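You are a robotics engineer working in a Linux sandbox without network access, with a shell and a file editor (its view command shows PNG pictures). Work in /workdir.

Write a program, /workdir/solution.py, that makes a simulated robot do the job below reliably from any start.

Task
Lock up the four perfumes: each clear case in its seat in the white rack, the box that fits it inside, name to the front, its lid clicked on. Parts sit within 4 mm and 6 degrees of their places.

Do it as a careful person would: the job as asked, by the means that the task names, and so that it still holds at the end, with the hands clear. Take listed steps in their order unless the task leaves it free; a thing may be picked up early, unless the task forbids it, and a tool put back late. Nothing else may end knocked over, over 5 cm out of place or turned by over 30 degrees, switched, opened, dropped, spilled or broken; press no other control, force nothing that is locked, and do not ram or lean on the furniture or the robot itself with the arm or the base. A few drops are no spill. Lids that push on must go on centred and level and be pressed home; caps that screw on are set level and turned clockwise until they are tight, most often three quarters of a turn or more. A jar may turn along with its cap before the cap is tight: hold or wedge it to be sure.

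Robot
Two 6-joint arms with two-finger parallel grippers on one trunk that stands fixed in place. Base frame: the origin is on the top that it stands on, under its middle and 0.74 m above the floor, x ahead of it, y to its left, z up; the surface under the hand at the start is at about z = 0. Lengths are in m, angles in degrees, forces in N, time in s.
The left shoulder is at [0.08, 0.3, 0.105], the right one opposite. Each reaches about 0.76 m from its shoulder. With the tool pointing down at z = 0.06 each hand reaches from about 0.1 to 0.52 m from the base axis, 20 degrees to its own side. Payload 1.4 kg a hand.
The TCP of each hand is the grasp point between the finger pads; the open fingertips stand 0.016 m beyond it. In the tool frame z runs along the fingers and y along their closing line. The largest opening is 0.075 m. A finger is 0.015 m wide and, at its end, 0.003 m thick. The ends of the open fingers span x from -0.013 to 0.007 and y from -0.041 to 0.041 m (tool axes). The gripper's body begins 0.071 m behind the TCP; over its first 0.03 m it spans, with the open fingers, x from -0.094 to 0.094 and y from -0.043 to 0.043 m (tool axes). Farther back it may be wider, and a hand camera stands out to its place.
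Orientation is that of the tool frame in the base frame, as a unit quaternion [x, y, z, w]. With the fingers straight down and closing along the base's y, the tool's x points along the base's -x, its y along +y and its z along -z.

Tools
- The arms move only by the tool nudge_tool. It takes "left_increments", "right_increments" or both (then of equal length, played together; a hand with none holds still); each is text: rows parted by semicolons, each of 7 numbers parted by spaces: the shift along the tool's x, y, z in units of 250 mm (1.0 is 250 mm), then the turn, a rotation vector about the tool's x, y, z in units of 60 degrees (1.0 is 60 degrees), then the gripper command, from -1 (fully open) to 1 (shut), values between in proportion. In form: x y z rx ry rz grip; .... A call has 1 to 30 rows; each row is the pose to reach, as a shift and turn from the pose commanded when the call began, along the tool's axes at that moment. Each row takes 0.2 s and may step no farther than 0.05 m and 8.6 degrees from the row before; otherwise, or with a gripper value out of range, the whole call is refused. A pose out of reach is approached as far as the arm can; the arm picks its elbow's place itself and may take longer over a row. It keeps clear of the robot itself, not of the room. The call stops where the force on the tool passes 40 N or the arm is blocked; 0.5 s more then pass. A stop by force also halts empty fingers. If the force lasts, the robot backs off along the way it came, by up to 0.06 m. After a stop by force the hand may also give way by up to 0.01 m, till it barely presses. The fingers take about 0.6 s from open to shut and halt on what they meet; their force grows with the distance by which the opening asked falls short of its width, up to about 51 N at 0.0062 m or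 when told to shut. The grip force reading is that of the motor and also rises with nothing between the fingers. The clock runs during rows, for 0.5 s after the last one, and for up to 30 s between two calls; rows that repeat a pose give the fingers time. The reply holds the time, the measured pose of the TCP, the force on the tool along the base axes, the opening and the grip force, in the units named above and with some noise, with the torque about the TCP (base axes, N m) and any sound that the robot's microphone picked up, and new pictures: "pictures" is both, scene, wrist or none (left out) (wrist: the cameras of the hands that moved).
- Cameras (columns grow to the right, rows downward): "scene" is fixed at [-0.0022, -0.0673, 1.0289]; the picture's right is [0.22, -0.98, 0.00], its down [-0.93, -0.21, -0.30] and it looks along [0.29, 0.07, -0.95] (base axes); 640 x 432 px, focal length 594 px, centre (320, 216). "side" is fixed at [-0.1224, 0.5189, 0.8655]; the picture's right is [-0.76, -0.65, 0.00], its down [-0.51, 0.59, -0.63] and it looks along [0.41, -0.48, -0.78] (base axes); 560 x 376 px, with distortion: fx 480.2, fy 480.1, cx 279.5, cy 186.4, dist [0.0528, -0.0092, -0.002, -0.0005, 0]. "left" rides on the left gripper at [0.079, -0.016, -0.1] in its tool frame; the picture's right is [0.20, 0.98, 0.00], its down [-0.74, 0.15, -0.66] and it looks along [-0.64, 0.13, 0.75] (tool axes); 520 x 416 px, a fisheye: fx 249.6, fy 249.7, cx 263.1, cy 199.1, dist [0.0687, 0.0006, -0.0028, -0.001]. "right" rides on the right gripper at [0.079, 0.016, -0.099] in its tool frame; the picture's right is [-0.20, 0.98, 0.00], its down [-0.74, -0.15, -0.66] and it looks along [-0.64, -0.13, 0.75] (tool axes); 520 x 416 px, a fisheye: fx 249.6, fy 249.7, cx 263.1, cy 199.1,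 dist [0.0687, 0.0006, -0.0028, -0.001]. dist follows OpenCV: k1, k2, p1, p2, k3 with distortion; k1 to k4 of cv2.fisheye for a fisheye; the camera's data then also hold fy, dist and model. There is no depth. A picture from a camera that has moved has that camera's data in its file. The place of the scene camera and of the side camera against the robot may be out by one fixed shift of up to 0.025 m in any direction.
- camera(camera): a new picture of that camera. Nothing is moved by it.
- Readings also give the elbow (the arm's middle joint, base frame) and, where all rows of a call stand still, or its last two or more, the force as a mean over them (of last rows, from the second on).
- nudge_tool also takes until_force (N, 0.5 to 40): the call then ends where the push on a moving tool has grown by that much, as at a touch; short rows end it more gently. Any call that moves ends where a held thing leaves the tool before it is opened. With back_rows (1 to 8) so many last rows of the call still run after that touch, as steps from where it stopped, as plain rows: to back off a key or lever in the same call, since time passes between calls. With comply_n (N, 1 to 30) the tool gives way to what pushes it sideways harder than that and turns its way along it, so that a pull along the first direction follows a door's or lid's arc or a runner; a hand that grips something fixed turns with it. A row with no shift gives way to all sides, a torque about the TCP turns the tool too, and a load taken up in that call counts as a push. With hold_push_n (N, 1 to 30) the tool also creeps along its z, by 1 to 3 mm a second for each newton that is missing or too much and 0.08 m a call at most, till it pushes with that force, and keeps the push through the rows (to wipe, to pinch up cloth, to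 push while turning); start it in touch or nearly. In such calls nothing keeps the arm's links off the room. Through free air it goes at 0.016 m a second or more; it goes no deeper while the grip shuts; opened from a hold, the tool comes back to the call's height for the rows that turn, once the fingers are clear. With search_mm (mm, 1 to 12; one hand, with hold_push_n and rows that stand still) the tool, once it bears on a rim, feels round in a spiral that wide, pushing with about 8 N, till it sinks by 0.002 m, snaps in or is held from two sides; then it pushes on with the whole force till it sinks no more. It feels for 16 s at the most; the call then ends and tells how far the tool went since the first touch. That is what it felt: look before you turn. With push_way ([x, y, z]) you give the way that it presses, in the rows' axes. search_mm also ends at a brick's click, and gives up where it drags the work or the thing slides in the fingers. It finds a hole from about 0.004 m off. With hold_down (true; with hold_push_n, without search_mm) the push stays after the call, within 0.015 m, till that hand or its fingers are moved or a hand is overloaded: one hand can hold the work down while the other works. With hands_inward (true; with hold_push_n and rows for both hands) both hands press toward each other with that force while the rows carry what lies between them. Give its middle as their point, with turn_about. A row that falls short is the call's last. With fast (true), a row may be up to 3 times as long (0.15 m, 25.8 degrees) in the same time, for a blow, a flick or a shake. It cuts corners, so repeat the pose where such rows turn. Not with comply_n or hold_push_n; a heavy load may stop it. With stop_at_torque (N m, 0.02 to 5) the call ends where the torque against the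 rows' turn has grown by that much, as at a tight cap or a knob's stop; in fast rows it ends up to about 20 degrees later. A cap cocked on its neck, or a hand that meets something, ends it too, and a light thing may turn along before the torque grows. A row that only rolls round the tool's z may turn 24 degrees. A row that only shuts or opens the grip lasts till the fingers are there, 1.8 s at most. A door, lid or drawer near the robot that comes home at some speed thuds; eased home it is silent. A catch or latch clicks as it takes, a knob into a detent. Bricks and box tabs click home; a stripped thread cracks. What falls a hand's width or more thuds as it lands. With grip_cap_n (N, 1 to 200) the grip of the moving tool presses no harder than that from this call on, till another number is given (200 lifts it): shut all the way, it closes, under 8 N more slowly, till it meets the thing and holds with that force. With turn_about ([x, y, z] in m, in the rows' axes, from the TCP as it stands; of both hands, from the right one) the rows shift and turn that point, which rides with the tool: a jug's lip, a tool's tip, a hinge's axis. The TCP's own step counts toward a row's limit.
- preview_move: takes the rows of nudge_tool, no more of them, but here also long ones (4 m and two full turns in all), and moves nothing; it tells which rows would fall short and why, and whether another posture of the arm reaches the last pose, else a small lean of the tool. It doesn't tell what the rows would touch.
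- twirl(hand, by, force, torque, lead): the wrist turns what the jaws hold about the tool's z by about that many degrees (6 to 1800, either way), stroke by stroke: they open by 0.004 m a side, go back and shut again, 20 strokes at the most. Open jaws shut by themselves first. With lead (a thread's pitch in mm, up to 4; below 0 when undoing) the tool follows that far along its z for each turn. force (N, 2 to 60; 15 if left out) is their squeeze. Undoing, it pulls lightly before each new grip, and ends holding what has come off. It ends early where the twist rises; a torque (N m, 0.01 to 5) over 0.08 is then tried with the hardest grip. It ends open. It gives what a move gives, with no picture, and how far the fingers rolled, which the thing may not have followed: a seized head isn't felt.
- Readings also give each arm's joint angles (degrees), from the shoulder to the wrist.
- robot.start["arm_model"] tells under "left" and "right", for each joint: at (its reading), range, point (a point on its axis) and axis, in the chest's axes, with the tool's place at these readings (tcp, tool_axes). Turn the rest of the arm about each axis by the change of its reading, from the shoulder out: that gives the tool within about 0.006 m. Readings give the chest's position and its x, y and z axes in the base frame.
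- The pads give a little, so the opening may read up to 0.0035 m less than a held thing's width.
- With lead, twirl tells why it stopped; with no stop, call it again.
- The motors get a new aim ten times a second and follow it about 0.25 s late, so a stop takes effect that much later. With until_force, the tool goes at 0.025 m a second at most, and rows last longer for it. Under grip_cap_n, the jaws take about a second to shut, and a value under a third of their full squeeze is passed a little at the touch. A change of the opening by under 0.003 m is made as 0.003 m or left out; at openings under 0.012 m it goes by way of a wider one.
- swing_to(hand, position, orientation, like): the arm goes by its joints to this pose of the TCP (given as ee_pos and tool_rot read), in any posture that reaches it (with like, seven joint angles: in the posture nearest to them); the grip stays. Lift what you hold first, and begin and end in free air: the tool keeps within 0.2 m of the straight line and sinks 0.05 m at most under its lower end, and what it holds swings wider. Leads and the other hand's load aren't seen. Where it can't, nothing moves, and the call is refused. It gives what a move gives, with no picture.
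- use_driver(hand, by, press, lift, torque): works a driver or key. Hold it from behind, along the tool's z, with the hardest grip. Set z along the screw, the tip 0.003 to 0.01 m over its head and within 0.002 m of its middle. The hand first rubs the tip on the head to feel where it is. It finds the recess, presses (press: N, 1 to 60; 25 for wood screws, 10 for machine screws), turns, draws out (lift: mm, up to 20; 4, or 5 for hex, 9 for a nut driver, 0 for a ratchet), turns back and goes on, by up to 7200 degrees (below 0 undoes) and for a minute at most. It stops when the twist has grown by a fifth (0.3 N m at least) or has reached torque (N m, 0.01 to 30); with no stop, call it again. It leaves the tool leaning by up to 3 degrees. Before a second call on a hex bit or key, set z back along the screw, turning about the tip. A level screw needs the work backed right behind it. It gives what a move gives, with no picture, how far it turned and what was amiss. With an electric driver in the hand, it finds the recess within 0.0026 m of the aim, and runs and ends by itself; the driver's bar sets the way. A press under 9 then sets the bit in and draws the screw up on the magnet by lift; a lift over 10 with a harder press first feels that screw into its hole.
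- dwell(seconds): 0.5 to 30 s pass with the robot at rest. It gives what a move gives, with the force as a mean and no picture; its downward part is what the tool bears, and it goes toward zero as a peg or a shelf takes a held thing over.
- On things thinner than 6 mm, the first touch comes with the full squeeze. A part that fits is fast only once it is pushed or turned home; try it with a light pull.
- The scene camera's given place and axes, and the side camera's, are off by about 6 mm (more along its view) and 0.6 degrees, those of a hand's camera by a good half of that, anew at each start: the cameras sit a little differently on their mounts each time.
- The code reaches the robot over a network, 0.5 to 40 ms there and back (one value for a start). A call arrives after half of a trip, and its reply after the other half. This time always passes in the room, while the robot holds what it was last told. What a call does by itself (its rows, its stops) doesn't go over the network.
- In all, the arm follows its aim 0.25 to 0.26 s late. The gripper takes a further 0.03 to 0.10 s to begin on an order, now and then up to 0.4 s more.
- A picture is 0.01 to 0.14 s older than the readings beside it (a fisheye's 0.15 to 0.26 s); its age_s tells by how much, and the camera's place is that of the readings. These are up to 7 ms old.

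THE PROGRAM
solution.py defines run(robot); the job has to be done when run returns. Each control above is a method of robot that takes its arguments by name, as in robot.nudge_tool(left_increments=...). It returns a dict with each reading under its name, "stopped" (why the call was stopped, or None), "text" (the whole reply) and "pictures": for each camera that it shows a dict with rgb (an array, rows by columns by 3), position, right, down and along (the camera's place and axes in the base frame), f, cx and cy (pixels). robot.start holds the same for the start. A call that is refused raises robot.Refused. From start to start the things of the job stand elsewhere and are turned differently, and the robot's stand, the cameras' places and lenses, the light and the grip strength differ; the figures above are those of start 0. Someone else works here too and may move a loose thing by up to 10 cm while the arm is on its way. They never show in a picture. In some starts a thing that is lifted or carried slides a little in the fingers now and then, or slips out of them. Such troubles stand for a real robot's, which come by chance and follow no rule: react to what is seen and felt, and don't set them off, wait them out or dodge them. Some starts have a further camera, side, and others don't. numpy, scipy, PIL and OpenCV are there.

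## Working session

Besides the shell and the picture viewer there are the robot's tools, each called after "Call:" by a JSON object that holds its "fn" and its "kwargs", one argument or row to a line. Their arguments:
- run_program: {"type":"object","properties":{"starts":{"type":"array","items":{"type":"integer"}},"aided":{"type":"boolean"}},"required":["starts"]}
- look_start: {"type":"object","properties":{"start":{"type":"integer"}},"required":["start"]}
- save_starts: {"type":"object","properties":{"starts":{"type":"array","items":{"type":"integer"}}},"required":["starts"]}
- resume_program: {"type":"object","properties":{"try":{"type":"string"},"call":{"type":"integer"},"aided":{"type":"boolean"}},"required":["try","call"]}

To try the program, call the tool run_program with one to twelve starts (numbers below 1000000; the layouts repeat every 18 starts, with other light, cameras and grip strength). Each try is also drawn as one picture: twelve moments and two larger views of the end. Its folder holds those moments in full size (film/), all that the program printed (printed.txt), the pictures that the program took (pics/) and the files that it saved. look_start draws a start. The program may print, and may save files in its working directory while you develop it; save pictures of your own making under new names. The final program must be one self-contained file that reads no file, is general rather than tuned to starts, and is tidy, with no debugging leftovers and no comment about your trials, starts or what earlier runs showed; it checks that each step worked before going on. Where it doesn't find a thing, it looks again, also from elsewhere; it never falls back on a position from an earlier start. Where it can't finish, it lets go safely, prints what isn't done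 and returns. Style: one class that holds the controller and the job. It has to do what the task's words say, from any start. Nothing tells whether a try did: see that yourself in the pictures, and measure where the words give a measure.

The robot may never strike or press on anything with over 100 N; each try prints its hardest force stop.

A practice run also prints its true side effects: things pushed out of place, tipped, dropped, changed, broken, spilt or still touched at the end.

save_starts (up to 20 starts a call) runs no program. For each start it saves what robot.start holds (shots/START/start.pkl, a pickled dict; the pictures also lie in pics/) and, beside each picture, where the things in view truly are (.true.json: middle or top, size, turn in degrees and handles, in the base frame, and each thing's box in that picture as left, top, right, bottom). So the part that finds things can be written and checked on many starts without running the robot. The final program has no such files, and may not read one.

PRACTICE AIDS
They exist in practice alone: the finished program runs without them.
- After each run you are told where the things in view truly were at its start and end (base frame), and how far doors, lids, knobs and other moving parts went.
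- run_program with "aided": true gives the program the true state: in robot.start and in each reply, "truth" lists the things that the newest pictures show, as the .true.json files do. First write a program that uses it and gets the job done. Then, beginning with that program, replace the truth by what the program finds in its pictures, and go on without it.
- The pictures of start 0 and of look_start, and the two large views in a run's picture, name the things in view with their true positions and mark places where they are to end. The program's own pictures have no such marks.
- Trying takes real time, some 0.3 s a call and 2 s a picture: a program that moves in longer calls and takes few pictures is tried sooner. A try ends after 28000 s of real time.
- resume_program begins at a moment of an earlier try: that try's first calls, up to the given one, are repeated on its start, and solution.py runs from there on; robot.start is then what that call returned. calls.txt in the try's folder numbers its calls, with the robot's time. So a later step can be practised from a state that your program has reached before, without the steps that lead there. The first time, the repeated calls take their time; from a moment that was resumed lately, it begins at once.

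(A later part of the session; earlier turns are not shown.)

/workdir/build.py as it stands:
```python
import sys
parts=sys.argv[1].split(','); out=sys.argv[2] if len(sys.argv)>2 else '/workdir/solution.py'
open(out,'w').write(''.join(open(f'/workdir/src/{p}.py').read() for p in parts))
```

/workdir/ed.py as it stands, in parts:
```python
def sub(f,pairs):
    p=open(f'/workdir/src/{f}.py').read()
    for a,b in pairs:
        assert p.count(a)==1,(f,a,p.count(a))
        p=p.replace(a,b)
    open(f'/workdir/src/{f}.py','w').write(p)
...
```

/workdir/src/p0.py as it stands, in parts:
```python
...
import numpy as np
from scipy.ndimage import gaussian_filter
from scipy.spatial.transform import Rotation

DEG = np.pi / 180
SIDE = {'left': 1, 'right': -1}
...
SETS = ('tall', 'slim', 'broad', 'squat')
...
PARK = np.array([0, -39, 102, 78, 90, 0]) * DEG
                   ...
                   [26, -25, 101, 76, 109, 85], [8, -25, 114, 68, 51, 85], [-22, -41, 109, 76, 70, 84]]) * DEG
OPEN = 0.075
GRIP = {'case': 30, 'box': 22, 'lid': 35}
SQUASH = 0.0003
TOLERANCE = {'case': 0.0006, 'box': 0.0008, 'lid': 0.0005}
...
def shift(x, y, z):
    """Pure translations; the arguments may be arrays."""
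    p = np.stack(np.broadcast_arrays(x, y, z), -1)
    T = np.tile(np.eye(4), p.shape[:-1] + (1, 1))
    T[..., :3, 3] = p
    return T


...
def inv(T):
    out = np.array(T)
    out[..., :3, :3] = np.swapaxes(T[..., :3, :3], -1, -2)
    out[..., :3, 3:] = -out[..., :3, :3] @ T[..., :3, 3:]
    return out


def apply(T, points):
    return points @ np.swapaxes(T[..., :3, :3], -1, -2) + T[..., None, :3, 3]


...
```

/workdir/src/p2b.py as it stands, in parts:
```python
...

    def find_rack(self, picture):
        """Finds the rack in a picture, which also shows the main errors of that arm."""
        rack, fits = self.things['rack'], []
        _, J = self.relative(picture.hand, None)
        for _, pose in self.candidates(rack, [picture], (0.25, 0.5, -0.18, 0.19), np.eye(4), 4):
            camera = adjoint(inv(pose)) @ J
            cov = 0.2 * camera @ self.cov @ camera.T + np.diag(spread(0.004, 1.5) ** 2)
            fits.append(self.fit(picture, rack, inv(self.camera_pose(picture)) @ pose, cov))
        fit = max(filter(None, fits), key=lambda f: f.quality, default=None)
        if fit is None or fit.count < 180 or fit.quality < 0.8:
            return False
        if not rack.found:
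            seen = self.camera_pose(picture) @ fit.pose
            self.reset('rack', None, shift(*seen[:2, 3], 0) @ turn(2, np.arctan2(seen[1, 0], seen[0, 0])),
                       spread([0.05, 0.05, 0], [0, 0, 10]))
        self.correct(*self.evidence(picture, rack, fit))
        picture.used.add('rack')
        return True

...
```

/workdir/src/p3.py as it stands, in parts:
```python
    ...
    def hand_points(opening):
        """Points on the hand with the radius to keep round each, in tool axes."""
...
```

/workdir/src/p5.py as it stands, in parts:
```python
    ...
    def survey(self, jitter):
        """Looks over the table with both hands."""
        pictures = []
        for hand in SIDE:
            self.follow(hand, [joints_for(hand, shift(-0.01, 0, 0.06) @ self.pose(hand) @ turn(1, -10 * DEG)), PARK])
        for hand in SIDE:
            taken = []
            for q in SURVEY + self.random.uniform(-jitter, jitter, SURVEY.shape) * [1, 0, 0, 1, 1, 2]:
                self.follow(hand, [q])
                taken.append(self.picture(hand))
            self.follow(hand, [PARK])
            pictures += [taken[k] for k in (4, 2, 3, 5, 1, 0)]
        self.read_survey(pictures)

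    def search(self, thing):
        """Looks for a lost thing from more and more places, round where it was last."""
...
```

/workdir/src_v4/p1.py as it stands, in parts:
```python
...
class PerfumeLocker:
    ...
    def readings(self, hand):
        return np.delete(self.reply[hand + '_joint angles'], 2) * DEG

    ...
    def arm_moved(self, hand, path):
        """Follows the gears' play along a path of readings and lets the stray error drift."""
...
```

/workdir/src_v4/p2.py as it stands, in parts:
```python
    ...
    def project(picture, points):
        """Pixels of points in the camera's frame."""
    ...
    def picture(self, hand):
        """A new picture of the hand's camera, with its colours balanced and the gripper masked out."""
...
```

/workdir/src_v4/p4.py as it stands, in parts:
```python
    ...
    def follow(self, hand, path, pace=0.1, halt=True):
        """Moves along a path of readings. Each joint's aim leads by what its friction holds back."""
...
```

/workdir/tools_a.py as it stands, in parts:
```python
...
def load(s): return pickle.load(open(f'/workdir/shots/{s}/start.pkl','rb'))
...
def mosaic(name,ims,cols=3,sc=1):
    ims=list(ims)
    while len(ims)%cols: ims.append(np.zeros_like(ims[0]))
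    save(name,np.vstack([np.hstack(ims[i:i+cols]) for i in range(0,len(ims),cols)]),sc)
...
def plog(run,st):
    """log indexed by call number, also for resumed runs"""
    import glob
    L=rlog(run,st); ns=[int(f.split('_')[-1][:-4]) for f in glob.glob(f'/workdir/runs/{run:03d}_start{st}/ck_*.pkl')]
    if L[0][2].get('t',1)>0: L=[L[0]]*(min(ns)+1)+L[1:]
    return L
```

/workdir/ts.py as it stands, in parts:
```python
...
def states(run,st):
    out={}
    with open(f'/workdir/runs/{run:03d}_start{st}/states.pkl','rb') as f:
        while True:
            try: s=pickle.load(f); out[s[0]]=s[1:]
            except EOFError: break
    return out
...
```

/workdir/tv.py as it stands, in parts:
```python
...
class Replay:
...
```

```bash
cd /workdir; cp -r src src_v5; cat ed.py; cat src/dev2.py; cat ts.py | head -60; cat tr.py
```

```text
def sub(f,pairs):
    p=open(f'/workdir/src/{f}.py').read()
    for a,b in pairs:
        assert p.count(a)==1,(f,a,p.count(a))
        p=p.replace(a,b)
    open(f'/workdir/src/{f}.py','w').write(p)
def cut(f,a,b,new):
    p=open(f'/workdir/src/{f}.py').read(); i=p.index(a); j=p.index(b,i) if b else len(p)
    open(f'/workdir/src/{f}.py','w').write(p[:i]+new+p[j:])

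import os as _os
np.set_printoptions(precision=1,suppress=True,linewidth=200)
TRUTH={}; MM=spread(.001,1)
def _wrap(name,before=None,after=None):
    fn=getattr(PerfumeLocker,name,None)
    if fn is None: return
    def w(s,*a,**k):
        if before: before(s,*a,**k)
        r=fn(s,*a,**k)
        if after: after(s,r,*a,**k)
        return r
    setattr(PerfumeLocker,name,w)
def _sn(n): return n[:2]+n.split()[-1][0] if ' ' in n else n[:4]
_OUT=[]
def _say(s,*a): print('[%d %.0fs]'%(s.robot.n,s.reply['t']),*a,file=_OUT[0],flush=True)
def _state(s): return {k:v for k,v in s.__dict__.items() if k not in('robot','survey') and k[0]!='_'}
def _ck(s,*a,**k): _pk.dump((s.robot.pics,_state(s),TRUTH),open('ck_%d.pkl'%s.robot.n,'wb'))
_wrap('handle',before=_ck)
def _pl(s,o,t):
    g=inv(s.mean[t.name]) if t.parent in SIDE else inv(s.pose(t.name))@o.tool
    if t.parent not in SIDE or (o.stand is None)!=(t.stand is None) or o.stand is not None and not np.allclose(o.stand,t.stand):
        _say(s,'PLAN' if t.parent not in SIDE else ' REPLAN',t.name,o.hand,'w%d t%d half%d'%(o.width*1000,round(np.arctan2(-g[2,0],-g[2,2])/DEG),o.half),'at',s.pose(t.name)[:3,3]*1000,'up%.1f'%s.pose(t.name)[2,2],'' if o.stand is None else 'stand %s up%.0f'%(o.stand[:2,3]*1000,o.stand[2,2]))
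_wrap('plan',after=_pl)
_wrap('search',before=lambda s,t:_say(s,'SEARCH',t.name,s.pose(t.name)[:3,3]*1000),after=lambda s,r,t:_say(s,' FOUND',t.name,(s.pose(t.name)@[0,0,t.size[2]/2,1])[:3]*1000,'up%.1f'%s.pose(t.name)[2,2],'done',t.done,'TRUE',TRUTH.get(t.name,{}).get('centre'),TRUTH.get(t.name,{}).get('tilt')))
_wrap('lower',after=lambda s,r,h,*a,**k:s.arms[h].held or _say(s,' lower short %.1f'%(r*1000),'F',np.array(s.reply[h+'_force'])))
_wrap('recheck',after=lambda s,r,t:_say(s,' RECHECK',t.name,t.found,t.done))
_wrap('face',after=lambda s,h,*a:_say(s,' view',s.robot.pics+1,h,(s.pose(h)@s.arms[h].camera)[:3,3]*1000))
_wrap('survey',after=lambda s,r,j:_say(s,'SURVEY missing',[t.name for t in s.lost()],'marks',[round(s.orient(t),1) for t in s.things.values() if t.kind=='box']))
def _tb(s,p,slack=()):
    s._before={n:s.relative(p.hand,n)[0] for n,t in s.things.items() if t.found}
    TRUTH.update(tmap(s.robot.last.get('truth',[])))
    if slack and 'inner' not in p.cues:
        d=_state(s); d['things']={n:SimpleNamespace(**{k:v for k,v in t.__dict__.items() if k!='outline'}) for n,t in s.things.items()}; d.pop('reply')
        with open('states.pkl','ab') as f: _pk.dump((s.robot.pics,s.robot.n,d,slack),f)
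def _true(s,n):
    t=s.things[n]; par,pose,depth=s.goal(t); TRUTH.update(tmap(s.robot.last.get('truth',[])))
    if n not in TRUTH or par not in TRUTH: return ''
    a,b=TRUTH[n],TRUTH[par]; R=turn(2,-b['yaw']*DEG)[:3,:3]
    if par!='rack' and R[1,0]<0: R=turn(2,np.pi)[:3,:3]@R
    v=R@(np.array(a['centre'])-b['centre'])+[0,0,(s.things[par].size[2]-t.size[2])/2]-pose[:3,3]
    if np.abs(v[:2]).max()>.03: return ''
    P=s.pose(par); P=P@turn(2,np.pi) if P[1,0]>0 else P
    e=(inv(P@pose)@s.pose(n)@shift(0,0,t.size[2]/2))[:3,3]-[0,0,t.size[2]/2]
    return ' EST%s TRUE%s y%d t%d/%d'%(e*1000,v*1000,(a['yaw']-b['yaw']+90)%180-90,a['tilt'],b['tilt'])
def _ta(s,fits,p,slack=()):
    if not slack: return
    out=' '.join('%s%s:%d/%d'%('*' if n in slack else '',_sn(n),f.quality*100,f.count)+('' if n in p.used else '!') for n,f in fits.items() if f is not None and (n in slack or n=='rack' or f.quality<.4 and f.count>40 or any(s.things[m].index==s.things[n].index and s.things[n].kind=='case' for m in slack)))
    for n in slack:
        out+=' d%s'%(to_twist(inv(s._before[n])@s.relative(p.hand,n)[0])/MM)
        if s.things[n].kind in SIZES: out+=_true(s,n)
    _say(s,' pic',s.robot.pics,p.hand[0],out)
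_wrap('track',_tb,_ta)
_wrap('set_opening',after=lambda s,r,h,o,**k:o==0 and _say(s,' grip %.1f f%.1f centre %.1f'%(r*1000,s.reply[h+'_finger_force'],s.arms[h].centre*1000)))
def _sb(s,h,c,target,*a): s._e0=s.landing(h,c,target)[0]/MM; s._n0=s.robot.n
def _sa(s,r,h,c,target,*a):
    e,J,q=s.landing(h,c,target); _say(s,' settle',s._e0[:2],'->',(e/MM)[[0,1,3,4,5]],'n',s.robot.n-s._n0,'h %.1f'%((s.arms[h].q-q)[1]*J[2,1]*1000))
_wrap('settle',_sb,_sa)
def _rel(s,h):
    n=s.arms[h].held
    if not n: return ''
    par,pose,depth=s.goal(s.things[n]); T=inv(s.pose(par)@pose)@s.pose(n)
    if T[0,0]<0: T=turn(2,np.pi)@T
    return to_twist(T)/MM
def _fa(s,r,h,path,pace=.1,halt=True):
    if not halt and s.arms[h].held and abs(_rel(s,h)[:2]).max()<30: _say(s,' moved F',np.array(s.reply[h+'_force']),'rel',_rel(s,h))
_wrap('follow',after=_fa)
_wrap('push',after=lambda s,r,h,pt,f:_say(s,' push',f,'rel',_rel(s,h),'clicked',s.snapped))
def _sda(s,r,h,*a,**k):
    extra=[l for l in s.reply['text'].split('\n') if not l.startswith(('t:','left_','right_','chest','left joints','right joints','stops so','head pan'))]
    if extra: _say(s,' NOTE',extra)
_wrap('send',after=_sda)
def _att(s,step,*a):
    try: step(*a); return True
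    except (Trouble,s.robot.Refused,np.linalg.LinAlgError) as e:
        _say(s,'TROUBLE',getattr(a[0],'name',''),repr(e)[:150]); print('T',s.robot.n,getattr(a[0],'name',''),str(e)[:50]); return False
PerfumeLocker.attempt=_att
def run(robot):
    _OUT.append(open('dbg.txt','w')); t0=_tm.time(); rec=Rec(robot); P=PerfumeLocker(rec); TRUTH.update(tmap(robot.start.get('truth',[])))
    try:
        if robot.start.get('t',1)>0:
            path=open('/workdir/resume.txt').read().strip(); rec.pics,d,T=_pk.load(open(path,'rb')); rec.n=int(path.split('_')[-1][:-4]); TRUTH.update(T)
            for n,t in d['things'].items(): t.outline=P.things[n].outline
            P.__dict__.update(d); P.survey=lambda j:None
        P.run()
    finally: print('calls',rec.n,'pics',rec.pics,'sim %.0f real %.0f cpu %.0f'%(P.reply['t'],_tm.time()-t0,_tm.process_time()))
from tv import *
import copy
np.set_printoptions(precision=1,suppress=True,linewidth=200)
MM=spread(.001,1)
def states(run,st):
    out={}
    with open(f'/workdir/runs/{run:03d}_start{st}/states.pkl','rb') as f:
        while True:
            try: s=pickle.load(f); out[s[0]]=s[1:]
            except EOFError: break
    return out
_C={}
def at(run,st,k):
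    if (run,st) not in _C: _C[run,st]=(plog(run,st),states(run,st))
    L,S=_C[run,st]; n,d,slack=S[k]; R=Replay(L); R.i=n
    R.start=load(0); P=PerfumeLocker(R); fresh=P.things; P.__dict__.update(copy.deepcopy(d))
    for nm,t in P.things.items():
        t.outline=fresh[nm].outline
        if not hasattr(t,"quarter"): t.quarter=fresh[nm].quarter if len(t.sides)==len(fresh[nm].sides) else None
    for a in P.arms.values(): a.adrift=False
    P.reply=[r for nm,kw,r in L[:n] if nm=='nudge_tool'][-1]; h=L[n][1]['camera']; q=P.arms[h].q; side=P.arms[h].side
    p=P.picture(h); p.q=q; p.side=side; P.arms[h].q=q; P.arms[h].side=side; p.truth=tmap(L[n][2].get('truth',[]))
    return P,p,slack
if __name__=='__main__':
    run,st=int(sys.argv[1]),int(sys.argv[2]); ims=[]; sc=2 if len(sys.argv)<=7 else 1
    for k in map(int,sys.argv[3:]):
        P,p,slack=at(run,st,k); fits=P.track(p,slack); im=canvas(p,sc,False)
        for n,f in fits.items():
            if f is not None: drawfit(im,f,sc)
        cv2.putText(im,str(k),(5,20),0,.7,(255,255,0),2); ims.append(im)
    mosaic('m0',ims,min(len(ims),2 if sc==2 else 4))
# replay from a checkpoint with the logged replies: R=replay(run,st,ck) -> P whose robot plays the log
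from ts import *
class Tape:
    Refused=KeyError
    def __init__(s,L,i): s.L,s.i,s.start=L,i,load(0)
    def __getattr__(s,name):
        def call(**kw):
            s.i+=1; n,k,r=s.L[s.i]
            if n!=name or n=='camera' and k!=kw or n=='nudge_tool' and set(k)!=set(kw): raise EOFError((s.i,n,name))
            return r
        return call
def replay(run,st,n):
    pics,d,T=pickle.load(open(f'/workdir/runs/{run:03d}_start{st}/ck_{n}.pkl','rb'))
    P=PerfumeLocker(Tape(plog(run,st),n))
    for k,t in d['things'].items():
        t.outline=P.things[k].outline
        if not hasattr(t,'quarter'): t.quarter=P.things[k].quarter if len(t.sides)==len(P.things[k].sides) else None
    P.__dict__.update(d); return P
def lostpics(run,st,n,name,count=3):
    """state after the first views of a search, with their pictures"""
    P=replay(run,st,n); L=P.robot.L; pics=[]; i=n
    while len(pics)<count:
        i+=1; nm,k,r=L[i]
        if nm=='camera': P.robot.i=i-1; pics.append(P.picture(k['camera'])); P.track(pics[-1]); pics[-1].truth=tmap(r.get('truth',[]))
        elif 'text' in r:
            P.reply=r
            for h in SIDE: P.arm_moved(h,[P.readings(h)])
    return P,pics
if __name__=='__main__':
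    run,st,n=map(int,sys.argv[1:4]); name=sys.argv[4].replace('_',' '); P,pics=lostpics(run,st,n,name); t=P.things[name]
    x,y=np.clip(P.pose(name)[:2,3],(.15,-.45),(.55,.45)); r=.15; t0=time.time()
    ok=P.find_lost(t,pics,(max(x-r,.03),min(x+r,.7),max(y-r,-.62),min(y+r,.62))); print(ok,'%.1fs'%(time.time()-t0),(P.pose(name)@[0,0,t.size[2]/2,1])[:3]*1000,P.pose(name)[2,2],np.arctan2(*P.pose(name)[1::-1,0])/DEG,[(p.truth[name]['centre'],p.truth[name]['yaw']) for p in pics if name in p.truth][:1])
    ims=[]
    for p in pics:
        P.recall(p.hand,p); f=P.measure(p,t,P.slack(t)); R=60; sc=4
        c=P.project(p,(inv(P.camera_pose(p))@P.pose(name)@[0,0,t.size[2]*.5,1])[:3]); raw=canvas(p,sc,False); im=canvas(p,sc,True)
        if f: drawfit(im,f,sc)
        x=int(np.clip(c[0]-R,0,520-2*R))*sc; y=int(np.clip(c[1]-R,0,416-2*R))*sc
        ims+=[i[y:y+2*R*sc,x:x+2*R*sc] for i in (raw,im)]
    mosaic('m0',ims[::2]+ims[1::2],3)
```

```bash
cd /workdir; export OMP_NUM_THREADS=1 OPENBLAS_NUM_THREADS=1; head -12 tv.py; python3 - <<'E'
from ed import *
sub('p0',[("from scipy.ndimage import gaussian_filter\n","from scipy.ndimage import gaussian_filter\nfrom scipy.optimize import least_squares\n"),
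("OPEN = 0.075\n","OPEN = 0.075\nFINGERTIPS = np.array([[0.006, -0.039, 0.0142], [0.006, 0.039, 0.0142]])\n")])
sub('p2b',[("    def find_rack(self, picture):",'''    def find_fingers(self, pictures):
        """Corrects the camera's place on a hand by the open fingertips, which stay dark in all of its pictures."""
        arm, seen = self.arms[pictures[0].hand], []
        image = cv2.resize(np.max([p.rgb.max(2) for p in pictures], 0), None, fx=4, fy=4, interpolation=cv2.INTER_CUBIC)

        def pixels(offset):
            return 4 * self.project(pictures[0], apply(inv(arm.camera), FINGERTIPS + offset)) + 1.5

        for u, v in pixels(0).astype(int) - 90:
            window = image[v:v + 220, u:u + 180]
            _, parts = cv2.connectedComponents((window < np.percentile(window, [3, 70]).mean()).astype(np.uint8))
            rows, columns = np.nonzero(parts == np.bincount(parts[-1], parts[-1] > 0).argmax())
            seen.append((u + columns[rows < rows.min() + 8].mean(), v + rows.min()))
        best = least_squares(lambda offset: np.r_[(pixels(offset) - seen).ravel() / 2, offset / 0.004], np.zeros(3))
        if best.cost < 12:
            arm.camera = shift(*-best.x) @ arm.camera

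    def find_rack(self, picture):''')])
sub('p5',[("            self.follow(hand, [PARK])\n            pictures +=","            self.follow(hand, [PARK])\n            self.find_fingers(taken)\n            pictures +=")])
E
python3 build.py rec,p0,p1,p2,p2b,p3,p4,p5,dev,dev2,dev3
cat > t53.py <<'E'
from ts import *
import glob,solution
rows=[]; ls=solution.least_squares; last=[]
def ls2(*a,**k):
    r=ls(*a,**k); last.append(r); return r
solution.least_squares=ls2
for d in sorted(sum([glob.glob(a) for a in sys.argv[1:]],[])):
    run,st=int(d[5:8]),int(d.split('start')[1]); L=[]
    try:
      with open(d+'/log.pkl','rb') as f:
        while len(L)<40: L.append(pickle.load(f))
    except Exception: continue
    if L[0][2]['t']>0: continue
    R=Replay(L); P=PerfumeLocker(R); pics=[]
    for i,(n,k,r) in enumerate(L):
        R.i=i
        if len(pics)>=12: break
        if n=='nudge_tool':
            P.reply=r
            for h in SIDE: P.arm_moved(h,[P.readings(h)])
        if n=='camera': pics.append(P.picture(k['camera']))
    for h in SIDE:
        P.find_fingers([p for p in pics if p.hand==h]); r=last[-1]
        rows.append([run,st,SIDE[h],*(r.x*1000),r.cost,np.abs(r.fun[:4]).max()/2])
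R=np.array(rows); print(len(R),R[:,3:].mean(0),R[:,3:].std(0)); print(R[np.argsort(-R[:,6])[:10]])
E
python3 t53.py 'runs/01[6789]_*' 'runs/02[03]_*'
```

```text
from tp import *
class Replay:
    def __init__(s,L):
        s.start=L[0][2]; s.L=L; s.i=0
    def camera(s,camera): return s.L[s.i][2]
def survey(run,st):
    L=rlog(run,st); R=Replay(L); P=PerfumeLocker(R); pics=[]; TR=tmap(L[0][2].get('truth',[]))
    for i,(n,k,r) in enumerate(L):
        R.i=i
        if 'refused' in r or len(pics)>=16: continue
        if n=='nudge_tool':
            P.reply=rTraceback (most recent call last):
  File "/workdir/t53.py", line 23, in <module>
    P.find_fingers([p for p in pics if p.hand==h]); r=last[-1]
                                                      ~~~~^^^^
IndexError: list index out of range
```

```bash
cd /workdir; export OMP_NUM_THREADS=1 OPENBLAS_NUM_THREADS=1; head -8 tp.py; sed -i 's/^import glob,solution/import glob/; s/solution.least_squares/PerfumeLocker.find_fingers.__globals__["least_squares"]/g' t53.py; python3 t53.py 'runs/01[6789]_*' 'runs/02[03]_*'
```

```text
import sys,time
exec(''.join(open(f'/workdir/src/{p}.py').read() for p in ('p0','p1','p2','p2b','p3','p4','p5','dev')))
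from tools_a import *
np.set_printoptions(precision=3,suppress=True,linewidth=200)
def tname0(k):
    if k=='perfume rack': return 'rack'
    if k=='perfume rack leaflet': return 'leaflet'
    if k.startswith('box') and k[3:].isdigit(): return SETS[(int(k[3:])-36)//12]+' box'
88 [-0.1  0.   0.2  1.3  0.3] [2.9 2.3 3.5 1.3 0.2]
[[  23.  1002.     1.    -7.     2.9   14.9    9.1    0.3]
 [  20.   106.    -1.   -10.4   -3.2    7.9    5.9    0.2]
 [  16.     1.     1.     5.3   -2.5   -5.7    4.1    0.7]
 [  20.   110.    -1.    -6.9   -0.6    8.8    4.     0.2]
 [  23.  1005.    -1.     4.9   -2.7   -8.     3.2    0.2]
 [  20.   101.    -1.     3.8    0.8    3.4    3.1    0.7]
 [  19.    27.     1.     6.    -0.1   -3.2    3.1    0.7]
 [  17.     7.    -1.     3.5   -0.8    1.9    2.8    0.8]
 [  23.  1009.    -1.     2.7   -3.5   -4.7    2.7    0.6]
 [  19.    27.    -1.     2.5    7.2   -0.5    2.7    0.5]]
```

```bash
cd /workdir; export OMP_NUM_THREADS=1 OPENBLAS_NUM_THREADS=1; cat > t54.py <<'E'
from ts import *
import glob
ims=[]
for run,st,h in [(23,1002,'left'),(20,106,'right'),(23,1005,'right'),(19,27,'right')]:
    L=plog(run,st)[:40]
    R=Replay(L); P=PerfumeLocker(R); pics=[]
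    for i,(n,k,r) in enumerate(L):
        R.i=i
        if len(pics)>=12: break
        if n=='nudge_tool':
            P.reply=r
            for hh in SIDE: P.arm_moved(hh,[P.readings(hh)])
        if n=='camera': pics.append(P.picture(k['camera']))
    ps=[p for p in pics if p.hand==h]; arm=P.arms[h]
    g=np.max([p.rgb.max(2) for p in ps],0); im=np.dstack([np.clip(cv2.resize(g,None,fx=3,fy=3,interpolation=cv2.INTER_CUBIC)*200,0,255).astype(np.uint8)]*3)
    pts=P.hand_points(OPEN); pts=pts[pts[:,3]==0,:3]
    for u,v in P.project(ps[0],apply(inv(arm.camera),pts)): cv2.circle(im,(int(3*u+1),int(3*v+1)),2,(255,0,0),-1)
    P.find_fingers(ps)
    for u,v in P.project(ps[0],apply(inv(arm.camera),pts)): cv2.circle(im,(int(3*u+1),int(3*v+1)),2,(0,255,0),-1)
    ims.append(im[480:1100,330:1200])
mosaic('m0',ims,2)
E
python3 t54.py
```

```text
(no output)
```

View /workdir/v/m0.png

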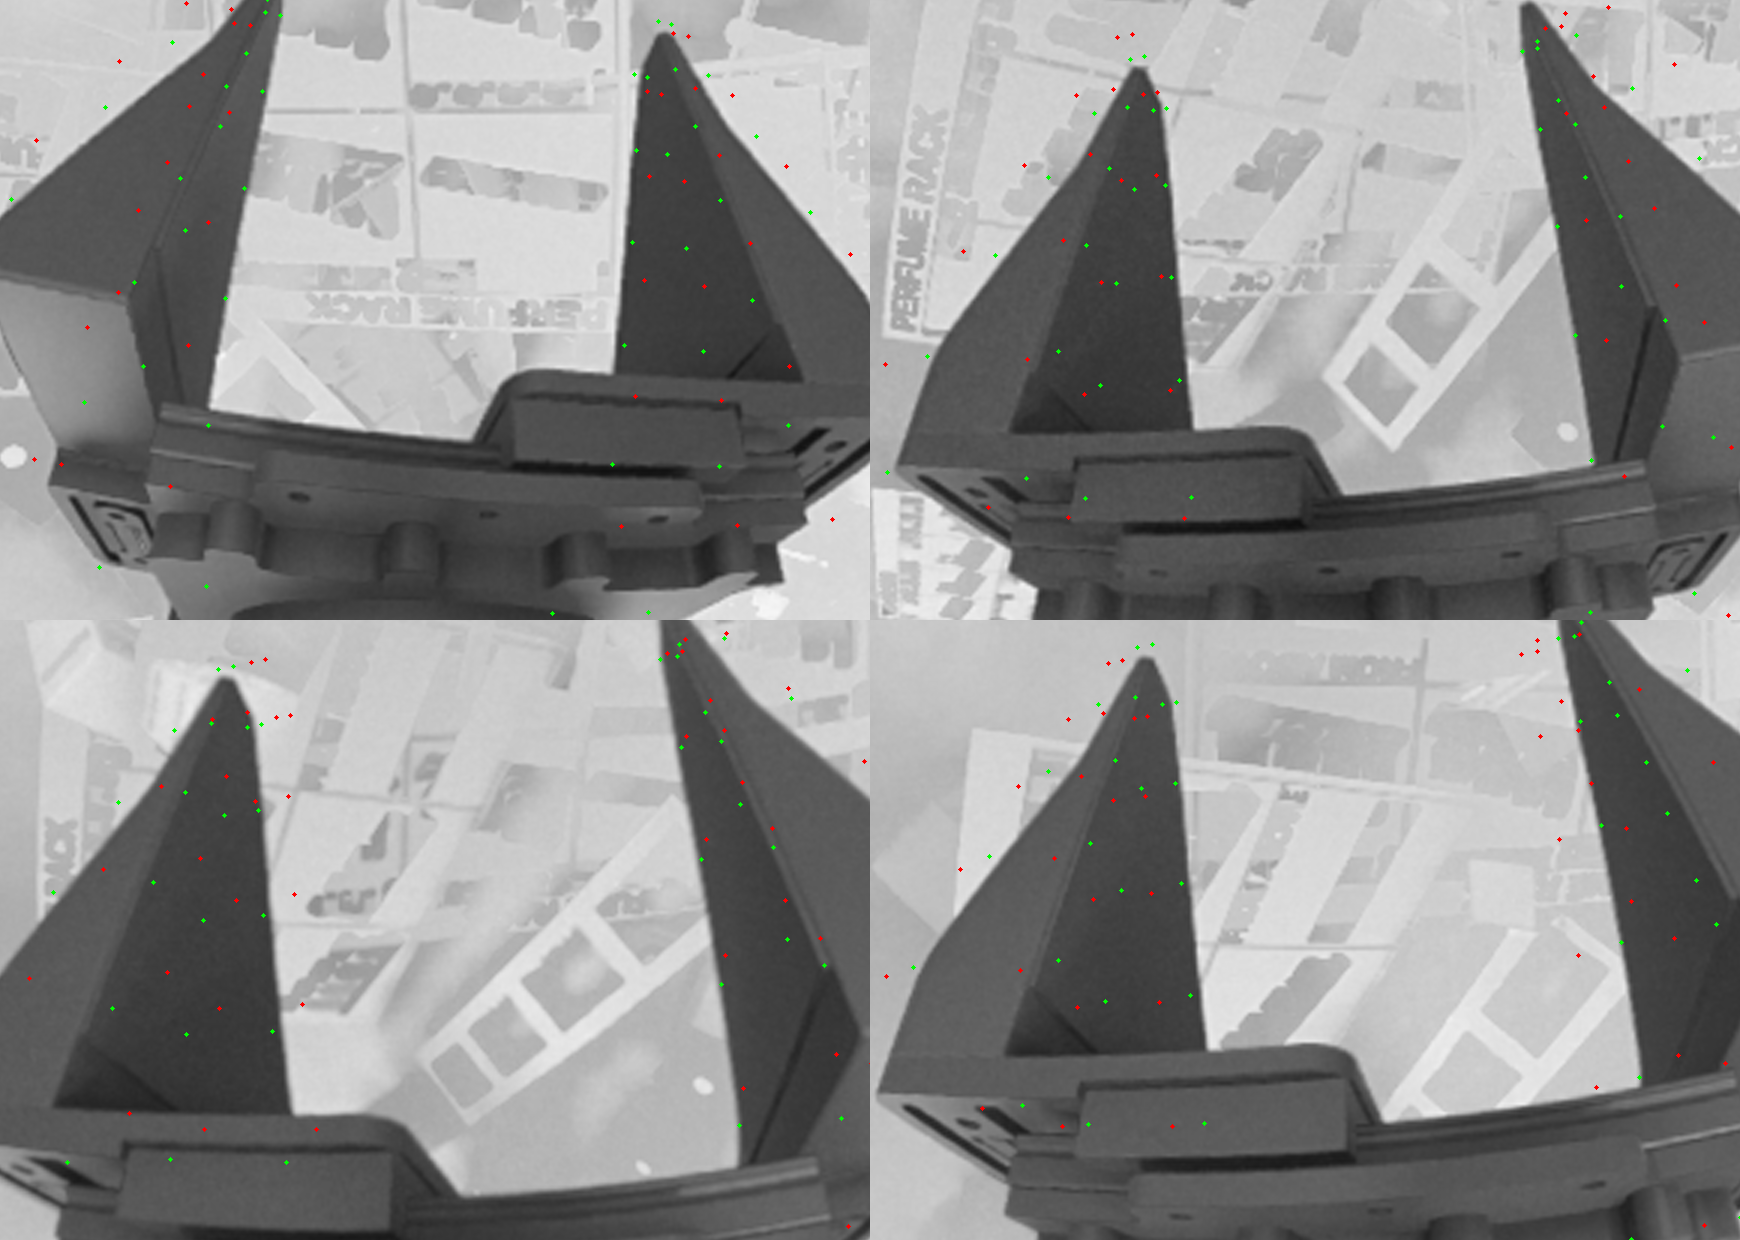

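```bash
cd /workdir; cat dbg.sh; grep -n "" runs/023_start1000/dbg.txt | awk -F'[][]' '{split($2,a," "); if (a[1]>=215 && a[1]<=520) print}' | grep -v "settle\|moved F\|view" | cut -c1-210 | head -70
```

```text
#!/bin/bash
# dbg.sh run start [from-pattern] : compact log
f=$(printf "runs/%03d_start%d/dbg.txt" $1 $2)
sed -n "/${3:-SURVEY}/,/${4:-NEVERMORE}/p" $f | grep -v "moved F\|head pan" | uniq | sed -E 's/  +/ /g; s/\[ /[/g; s/np.float64//g; s/ d\[[^]]*\]//' | cut -c1-150
101:[215 527s]  pic 57 r slc:57/108! *slb:99/116 d[-0.6  1.  -0.4 -0.3  0.3 -3.2]
102:[215 527s]  pic 57 l *slb:87/121 d[-0.6 -1.1 -0.3  0.1 -0.3  0.4]
103:[215 527s]  pic 57 r *slb:91/122 d[ 0.3 -0.1  0.6  0.1  0.2 -0.1]
104:[215 527s]  FOUND slim box [274.   -7.3  51.2] up1.0 done False TRUE [0.267, -0.006, 0.051] 0
105:[215 527s] PLAN slim box left w48 t30 half0 at [274.2  -7.4   0.2] up1.0 
106:[220 544s]  pic 58 l rack:71/193 slc:57/105! *slb:99/118 d[-0.5 -1.2 -0.8 -0.   0.2 -0.4]
107:[222 549s]  grip 49.3 f22.1 centre 1.4
108:[224 551s]  pic 59 l rack:70/157 slc:62/40! *slb:96/84 d[-7.4  0.6  0.8  0.6  5.3 -0.2]
109:[227 562s]  pic 60 l rack:77/113 slc:89/66 *slb:91/90 d[-0.1  0.  -0.1 -0.2  0.1  0.1] EST[  4.4   7.8 101.7] TRUE[ -4.6  -7.3 101. ] y0 t1/0
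110:[228 562s]  pic 61 r rack:61/135! slc:65/97 *slb:98/71 d[ 0.5 -0.1 -0.4 -0.1  0.1  0. ] EST[  4.4   7.7 101.4] TRUE[ -4.6  -7.3 101. ] y0 t1/0
112:[235 580s]  pic 62 l rack:79/118 slc:91/57 *slb:94/88 d[ 0.1  0.1  0.1  0.1 -0.   0.1] EST[ 0.2  2.1 98.8] TRUE[ 0.1 -1.  98. ] y0 t2/0
113:[236 580s]  pic 63 r rack:62/135! slc:74/83 *slb:86/69 d[-0.1  0.5 -0.1  0.2  0.  -0. ] EST[ 0.2  1.9 98.7] TRUE[ 0.1 -1.  98. ] y0 t2/0
117:[242 595s]  pic 64 l rack:76/218 slc:18/74! *slb:36/73! d[ 0.1 -0.1  0.8  0.1 -0.1 -0. ] EST[ 0.  0. -0.] TRUE[ 5.9  1.3 -3. ] y0 t37/37
119:[244 598s]  pic 65 l rack:75/210 slc:28/83! *slb:30/73! d[ 0.7  1.   0.7  0.2 -0.1  0. ] EST[ 0. -0. -0.] TRUE[ 5.9  1.3 -3. ] y0 t37/37
121:[247 606s]  pic 66 r rack:59/49! slc:46/64! *slb:64/53 d[-1.3 -0.1  2.7  0.7 -3.6 -0.6] EST[ 0.1  0.  -0. ] TRUE[ 5.9  1.3 -3. ] y0 t37/37
122:[247 606s]  RECHECK slim box True True
123:[247 606s] PLAN broad box right w60 t30 half0 at [ 323.9 -224.3    0. ] up1.0 
124:[250 612s]  pic 67 r rack:84/285 brc:81/111 slc:14/68! *brb:99/118 d[-0.7  0.3  0.2  0.2  0.1  0.2]
125:[252 617s]  grip 59.8 f22.8 centre 0.6
126:[254 619s]  pic 68 r rack:83/284 brc:82/111 slc:7/70! *brb:98/76 d[-0.1 -0.6 -0.8 -0.4  0.3  0.3]
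127:[255 623s] DROP broad box foot [353.5 -11.5 127.2] u0.90
128:[258 628s] TROUBLE broad box Trouble('it slipped out of the fingers (on purpose)')
129:[258 628s] SEARCH broad box [353.5 -11.5 127.2]
133:[269 656s]  pic 71 r slc:12/63! *brb:94/109 d[ 7.  -0.7  0.7 -1.2 -5.7 -1.4]
134:[269 656s]  pic 71 l slc:21/55! *brb:92/118 d[-1.1  0.8  0.1  1.   0.4  0. ]
135:[269 656s]  pic 71 r *brb:98/66 d[-0.8 -0.5  0.4 -0.  -0.1  0.2]
136:[269 656s]  FOUND broad box [289.2  -6.1  17.1] up-0.0 done False TRUE [0.282, -0.005, 0.017] 90
137:[269 656s] PLAN broad box right w60 t-55 half0 at [332.2  -4.7  17.4] up-0.0 stand [ 240. -180.] up1
138:[273 671s]  pic 72 r rack:72/196 brc:78/64 *brb:90/107 d[-1.2  0.1  1.3  0.2  0.1 -0.3]
139:[275 676s]  grip 59.8 f23.6 centre 0.6
140:[277 678s]  pic 73 r rack:75/147 brc:84/46 *brb:90/66 d[-0.7  0.2  0.6  0.1  0.6 -0.3]
141:[280 687s]  pic 74 r rack:94/156 *brb:95/66 d[ 0.6 -0.7 -0.4 -0.4 -0.5  0.2]
142:[283 693s] PLAN broad box right w34 t35 half0 at [ 240. -180.    0.] up1.0 
143:[287 704s]  pic 75 r rack:85/271 brc:68/107 slc:5/67! *brb:95/118 d[ 2.3 -1.  -0.8  0.1 -0.  -0.6]
144:[289 710s]  grip 33.9 f22.8 centre 0.7
145:[291 712s]  pic 76 r rack:86/266 brc:62/111! slc:13/66! *brb:98/64 d[-0.1 -0.2  0.3 -0.1  0.5  0. ]
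146:[294 723s]  pic 77 r rack:70/24! brc:100/35 *brb:84/65 d[ 0.3  0.   0.2  0.  -0.2 -0.1] EST[ 3.5 -6.9 88.3] TRUE[ 3.3 -5.8 88. ] y0 t2/0
147:[295 723s]  pic 78 l rack:81/307 brc:68/94 slc:9/87! *brb:98/92 d[ 0.5 -0.9 -1.6 -0.2 -0.   0.1] EST[ 3.6 -6.9 87.7] TRUE[ 3.3 -5.8 88. ] y0 t2/0
149:[303 743s]  pic 79 r rack:84/44 brc:93/65 *brb:96/66 d[-0.2 -0.   0.3 -0.   0.1  0.1] EST[-0.1 -0.6 82.9] TRUE[ 0.  0. 83.] y-1 t2/0
150:[304 743s]  pic 80 l rack:81/308 brc:65/92 slc:11/85! *brb:83/90 d[-0.5  0.4 -0.9  0.1  0.   0.1] EST[ 0.2 -0.5 82.8] TRUE[ 0.  0. 83.] y-1 t2/0
154:[310 756s]  pic 81 r rack:81/69 brc:75/81 slc:39/66! *brb:77/59 d[-0.4 -0.8  0.7  0.1  0.3 -0.7] EST[-0.2 -1.8 -0. ] TRUE[ 1.1 -1.9  0. ] y1 t0/0
155:[310 756s] PLAN squat box right w34 t20 half0 at [ 502.6 -296.6    0. ] up1.0 
156:[314 766s]  pic 82 r *sqb:100/116 d[-1.1  0.5  0.9  0.  -0.1 -0. ]
157:[316 771s]  grip 33.9 f22.7 centre 0.7
158:[318 773s]  pic 83 r *sqb:97/68 d[-0.5  0.8  0.2  0.6  0.2  0.1]
159:[322 787s]  pic 84 r rack:82/51 sqc:67/59 *sqb:98/66 d[-0.2 -0.1 -0.1 -0.   0.4  0.2] EST[ 1.2 -2.2 74. ] TRUE[ 1.1 -1.9 75. ] y0 t3/0
160:[323 787s]  pic 85 l rack:81/226 sqc:93/100 *sqb:100/83 d[ 1.1  0.3  0.8  0.2 -0.1 -0.1] EST[ 1.5 -2.1 74.4] TRUE[ 1.1 -1.9 75. ] y0 t3/0
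162:[329 802s]  pic 86 r rack:85/48 sqc:75/77 *sqb:100/67 d[-0.2 -0.1 -0.1 -0.   0.2  0.1] EST[ 0.9 -0.  64.9] TRUE[ 1.   0.1 65. ] y0 t1/0
163:[330 802s]  pic 87 l rack:81/225 sqc:84/76 *sqb:88/85 d[-0.1  0.1 -0.5 -0.   0.1  0.1] EST[ 0.8 -0.1 64.4] TRUE[ 1.   0.1 65. ] y0 t1/0
167:[336 816s]  pic 88 r rack:72/91 sqc:59/89! slc:14/48! *sqb:94/67 d[ 1.1  0.7 -0.1 -0.   0.   0.1] EST[ 0.5  0.  -0. ] TRUE[ 0.1 -1.   0. ] y0 t0/0
168:[336 816s] PLAN tall lid left w51 t20 half0 at [245.9 -76.2   0. ] up1.0 
169:[340 828s]  pic 89 l rack:81/77 *tal:100/96 d[-0.5  0.6 -0.1 -0.   0.  -0.1]
170:[342 833s]  grip 50.8 f32.6 centre 3.0
171:[344 835s]  pic 90 l rack:65/63! *tal:86/51 d[-2.3 -0.8  0.3 -1.4 -0.1  0.2]
172:[345 838s] DROP tall lid foot [262.6  -1.9 136.9] u0.39
173:[346 840s]  NOTE ['heard: thud']
174:[348 842s] TROUBLE tall lid Trouble('it slipped out of the fingers (on purpose)')
175:[348 842s] SEARCH tall lid [262.6  -1.9 136.9]
179:[358 866s]  pic 93 l *tal:88/96 d[ 0.3  1.   1.4 -2.8  0.7 -4.5]
180:[358 866s]  pic 93 r slc:11/53! brc:38/44! *tal:100/96 d[ 0.2 -0.1 -1.8  2.3 -0.  -2.7]
181:[358 866s]  pic 93 l slc:23/59! tac:80/30 *tal:93/96 d[ 0.4  0.4 -1.2  0.6  0.   0.7]
182:[358 866s]  FOUND tall lid [256.9 -12.8  14.7] up1.0 done False TRUE [0.251, -0.012, 0.015] 0
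183:[358 866s] PLAN tall lid left w51 t10 half0 at [257.1 -12.9   0.2] up1.0 
184:[362 880s]  pic 94 l rack:90/121 *tal:92/96 d[-0.8  0.3 -0.3  0.6 -0.1 -0.4]
185:[364 886s]  grip 50.8 f31.6 centre 1.6
186:[366 887s]  pic 95 l rack:84/92 *tal:82/51 d[-1.2 -1.5  0.2 -0.8  0.2  0.3]
187:[369 900s]  pic 96 l rack:87/176 tac:85/69 slc:22/68! *tal:86/51 d[ 0.1  0.3 -0.4  1.9 -0.1  0.3] EST[ 0.  -5.9 40.1] TRUE[ 0.3 -5.  40. ] y0 t5/0
188:[370 900s]  pic 97 r slb:35/51! rack:78/46 slc:18/77! tac:72/70 *tal:97/49 d[ 0.6 -0.3  0.4 -0.3 -0.5  0.6] EST[-1.3 -5.3 39.6] TRUE[ 0.3 -5.  40. ] y0 t5/0
190:[377 917s]  pic 98 l rack:84/178 tac:76/67 slc:20/67! *tal:100/51 d[-0.1 -0.1  0.2 -0.8  0.1 -0.1] EST[ 1.1 -3.5 31.2] TRUE[ 1.2 -2.9 31. ] y-1 t6/0
191:[378 917s]  pic 99 r rack:77/44 slc:17/79! tac:71/69 *tal:97/48 d[ 0.  -0.6 -0.9  0.  -0.1  0.2] EST[-0.2 -2.5 30.5] TRUE[ 1.2 -2.9 31. ] y-1 t6/0
```

```bash
cd /workdir; grep -n "squat lid" runs/023_start1008/dbg.txt | head -5; awk '/PLAN squat lid/{f=1} f' runs/023_start1008/dbg.txt | grep -v "settle\|view" | cut -c1-210 | head -50
```

```text
274:[509 1166s] PLAN squat lid left w49 t20 half0 at [108.8  83.    0. ] up1.0 
348:[616 1360s] TROUBLE squat lid Trouble('it does not go in')
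354:[622 1376s]  REPLAN squat lid left w49 t20 half0 at [233.2 297.6 241.3] up0.9 stand [170. -30.] up1
356:[628 1395s] PLAN squat lid right w49 t10 half0 at [170. -30.   0.] up1.0 
414:[708 1542s] TROUBLE squat lid Trouble('it is not where it should be')
[509 1166s] PLAN squat lid left w49 t20 half0 at [108.8  83.    0. ] up1.0 
[512 1174s]  pic 140 l rack:92/104 *sql:100/118 d[-0.2  1.5 -0.   0.2 -0.2 -0.1]
[514 1178s]  grip 48.8 f34.4 centre -1.1
[516 1180s]  pic 141 l rack:84/107 sqc:80/15! *sql:100/60 d[-1.3 -0.2  0.1 -0.4  0.2 -0. ]
[519 1192s]  pic 142 l *sql:96/61 d[ 0.1  0.1  0.   0.1 -0.  -0. ] EST[-2.7 -3.7 42.1] TRUE[-7.1 -5.5 42. ] y-1 t3/0
[520 1192s]  pic 143 r rack:92/225 sqc:55/49! *sql:68/58 d[ 0.2  0.4 -0.7  0.1 -0.3  0. ] EST[-3.6 -5.3 41.8] TRUE[-7.1 -5.5 42. ] y-1 t3/0
[523 1197s]  pic 144 l *sql:95/60 d[-0.3 -0.   0.1  0.   0.2  0. ] EST[ 0.1 -0.7 32.7] TRUE[-3.9 -0.8 32. ] y-1 t4/0
[524 1197s]  pic 145 r rack:93/222 sqc:46/47! *sql:88/59 d[ 0.1 -0.  -0.6  0.1 -0.4 -0.1] EST[ 0.3 -1.1 32.4] TRUE[-3.9 -0.8 32. ] y-1 t4/0
[528 1206s]  pic 146 l *sql:93/60 d[-0.3 -0.   0.2  0.   0.2  0. ] EST[ 0.4 -0.8 31.3] TRUE[-4.1  0.2 31. ] y0 t3/0
[529 1206s]  pic 147 r rack:91/222 sqc:53/49! *sql:83/59 d[ 0.  -0.5 -0.7  0.2 -0.3 -0.1] EST[ 0.3 -2.5 31.3] TRUE[-4.1  0.2 31. ] y0 t3/0
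[532 1216s]  moved F [-6.3  7.   1.5] rel [-0.8 -0.4 13.6 -1.2  0.7 -0.5]
[534 1220s]  push [ 0  0 -8] rel [-0.4  0.2 14.7 -1.1  0.7 -0.5] clicked False
[535 1220s]  pic 148 r rack:92/222 sqc:62/37! *sql:85/68 d[-0.7 -0.2 -0.7 -0.1 -0.1 -0.2] EST[ 1.  -0.6 14.1] TRUE[-4.3  1.2 14. ] y0 t1/0
[536 1222s]  moved F [ 3.8 -3.2  0.8] rel [-1.4  0.1 26.4 -2.4  1.5 -0.8]
[537 1222s]  pic 149 l *sql:100/47 d[-0.  -0.   0.  -0.1  0.2  0. ] EST[ 1.1 -0.3 26.3] TRUE[-4.3  1.2 26. ] y0 t3/0
[538 1222s]  pic 150 r rack:92/222 sqc:69/39! *sql:60/66! d[-0.1 -0.1 -0.1 -0.   0.  -0. ] EST[ 1.2 -0.8 26.4] TRUE[-4.3  1.2 26. ] y0 t3/0
[542 1231s]  pic 151 l *sql:95/60 d[ 0.  -0.   0.  -0.   0.1  0. ] EST[ 1.3 -0.6 30.5] TRUE[-4.3  1.2 30. ] y0 t3/0
[543 1231s]  pic 152 r rack:92/222 sqc:61/39! *sql:78/60 d[-0.  -0.  -0.3  0.  -0.3 -0.1] EST[ 1.4 -1.1 30.3] TRUE[-4.3  1.2 30. ] y0 t3/0
[548 1243s]  pic 153 l *sql:95/60 d[-0.1 -0.   0.  -0.   0.2  0. ] EST[ 0.7 -0.3 31. ] TRUE[-4.5  2.2 30. ] y1 t3/0
[549 1243s]  pic 154 r rack:91/222 sqc:69/39! *sql:83/59 d[-0.1  0.  -0.2  0.1 -0.1 -0.1] EST[ 0.5 -1.3 31.1] TRUE[-4.5  2.2 30. ] y1 t3/0
[556 1265s]  moved F [-2.5  2.5  3.6] rel [-0.   0.3 13.1 -0.9  0.1  0.4]
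[558 1269s]  push [ 0  0 -8] rel [-1.3  0.3 16.2 -1.   0.4  0.3] clicked False
[559 1269s]  pic 155 r rack:90/222 sqc:72/37 *sql:89/67 d[-0.2 -0.4 -0.4 -0.1  0.  -0. ] EST[ 0.4 -0.3 16. ] TRUE[-4.7  3.2 16. ] y1 t1/0
[560 1271s]  moved F [-2.   2.4 -3.4] rel [-0.8 -0.2 25.5 -2.   1.2  0.4]
[561 1271s]  pic 156 l *sql:100/43 d[ 0.  -0.  -0.   0.   0.2  0. ] EST[ 0.5  0.4 25.7] TRUE[-4.7  3.2 25. ] y1 t2/0
[562 1271s]  pic 157 r rack:90/223 sqc:55/49! *sql:73/65 d[ 0.5  0.5 -1.9 -0.3 -0.4  0.1] EST[ 0.1  0.1 23.8] TRUE[-4.7  3.2 25. ] y1 t2/0
[568 1285s]  pic 158 l *sql:96/60 d[-0.7 -0.5  1.9 -0.   0.5 -0.1] EST[ 0.2  0.8 33.5] TRUE[-4.7  3.2 33. ] y0 t3/0
[569 1285s]  pic 159 r rack:89/223 sqc:53/49! *sql:88/59 d[ 0.3  0.2 -0.   0.2 -0.3 -0.2] EST[-0.   0.7 33.5] TRUE[-4.7  3.2 33. ] y0 t3/0
[572 1291s]  pic 160 l *sql:96/60 d[-0.2 -0.  -0.  -0.   0.1  0. ] EST[-1.1  0.1 30.5] TRUE[-5.7  3.  30. ] y1 t2/0
[573 1291s]  pic 161 r rack:91/223 sqc:53/49! *sql:83/60 d[ 0.3  0.1 -0.1 -0.1 -0.3 -0. ] EST[-1.3  0.1 30.4] TRUE[-5.7  3.  30. ] y1 t2/0
[574 1295s]  moved F [-3.6  3.6  2.7] rel [ 1.5  0.2 13.6 -0.3 -0.2  0.4]
[576 1299s]  push [ 0  0 -8] rel [ 0.6  0.4 14.  -0.6  0.2  0.3] clicked False
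[577 1299s]  pic 162 r rack:91/223 sqc:59/47! *sql:91/56 d[-0.   0.  -0.3 -0.  -0.   0. ] EST[-0.6 -0.6 13.7] TRUE[-5.5  2.  13. ] y1 t0/0
[578 1301s]  moved F [ 7.7 -7.5  4.3] rel [ 0.9  1.2 30.1 -2.1  1.3  0.3]
[579 1301s]  pic 163 l *sql:98/56 d[-0.3 -0.   0.1  0.   0.3 -0. ] EST[-1.1 -1.1 30.2] TRUE[-6.3  0.8 29. ] y1 t2/0
[580 1301s]  pic 164 r rack:91/223 sqc:55/49! *sql:70/64 d[ 0.6  0.3 -0.7 -0.  -0.4 -0.2] EST[-1.5 -1.4 29.5] TRUE[-6.3  0.8 28. ] y1 t2/0
[582 1303s]  pic 165 l *sql:96/60 d[-0.4 -0.   0.4  0.   0.1  0. ] EST[ 2.6  0.  29.2] TRUE[-2.5  2.6 29. ] y1 t3/0
[583 1303s]  pic 166 r rack:91/223 sqc:59/49! *sql:83/61 d[ 0.3  0.1  0.2  0.  -0.1  0. ] EST[ 2.3  0.  29.4] TRUE[-2.5  2.6 29. ] y1 t3/0
[584 1307s]  moved F [-4.3  4.4  1.9] rel [-2.   0.2 13.6 -0.4  0.9  0.1]
[586 1311s]  push [ 0  0 -8] rel [-1.9  1.3 14.1 -0.4  0.9 -0. ] clicked False
[587 1311s]  pic 167 r rack:91/223 sqc:80/36 *sql:95/64 d[-0.  -0.1  0.   0.1 -0.3 -0. ] EST[ 1.  -0.8 14.1] TRUE[-3.3  1.4 14. ] y1 t1/0
[588 1313s]  moved F [ 9.  -8.9  3.2] rel [-1.   1.2 24.9 -1.3  1.5  0. ]
[589 1313s]  pic 168 l *sql:100/43 d[-0.3 -0.  -0.1  0.1  0.1  0.1] EST[ 0.4 -1.5 24.8] TRUE[-4.1  0.2 24. ] y1 t2/0
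[590 1313s]  pic 169 r rack:90/222 sqc:64/45! *sql:75/61 d[ 0.3  0.2 -0.4 -0.1 -0.2 -0.1] EST[ 0.2 -1.6 24.4] TRUE[-4.1  0.2 23. ] y1 t2/0
[593 1318s]  pic 170 l *sql:98/60 d[-0.3 -0.   0.2  0.   0.1  0. ] EST[ 0.4  1.3 30.3] TRUE[-3.7  3.4 30. ] y1 t3/0
[594 1318s]  pic 171 r rack:91/222 sqc:74/39 *sql:80/60 d[ 0.1 -0.   0.1  0.  -0.1  0.1] EST[-0.2  1.6 30.4] TRUE[-3.7  3.4 30. ] y1 t3/0
[600 1337s]  moved F [-6.6  7.3  0.5] rel [-0.2 -1.  13.7 -0.8  0.6 -0.2]
[602 1341s]  push [ 0  0 -8] rel [-0.1  0.  13.9 -0.7  0.5 -0.1] clicked False
[603 1341s]  pic 172 r rack:91/223 sqc:77/36 *sql:90/64 d[-0.  -0.2  0.3  0.1 -0.1  0. ] EST[-0.3  0.3 14.2] TRUE[-4.5  2.2 14. ] y1 t1/0
[604 1343s]  moved F [ 5.9 -5.5  1.7] rel [-0.2 -0.7 27.6 -1.9  1.5 -0.2]
```

```bash
cd /workdir; export OMP_NUM_THREADS=1 OPENBLAS_NUM_THREADS=1; cat > t55.py <<'E'
# how often does an empty seated case fit under 30% with >=50 points?
from ts import *
import glob,re
for d in sorted(glob.glob('runs/01[6789]_*')+glob.glob('runs/02[03]_*')):
    run,st=int(d[5:8]),int(d.split('start')[1])
    S=states(run,st); out=[]
    for l in open(d+'/dbg.txt'):
        m=re.search(r' pic (\d+) ',l)
        if not m or int(m[1]) not in S: continue
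        T=S[int(m[1])][1]['things']
        for s,q,c in re.findall(r'\b(ta|sl|br|sq)c:(\d+)/(\d+)',l):
            nm=[x for x in SETS if x.startswith(s)][0]
            if T[nm+' case'].parent=='rack' and T[nm+' box'].parent!=nm+' case' and int(q)<36 and int(c)>=45: out.append((int(m[1]),s,int(q),int(c)))
    if out: print(run,st,out)
E
python3 t55.py
```

```text
17 10 [(44, 'br', 28, 53)]
19 44 [(27, 'sq', 19, 57)]
20 101 [(25, 'br', 24, 62)]
20 106 [(63, 'sq', 35, 57)]
20 108 [(24, 'sq', 31, 87)]
20 111 [(28, 'sq', 31, 72)]
23 1002 [(72, 'sl', 34, 98), (72, 'sl', 28, 91), (73, 'sl', 35, 80)]
23 1003 [(91, 'ta', 35, 57)]
23 1006 [(61, 'sl', 31, 47)]
23 1009 [(57, 'br', 34, 63)]
```

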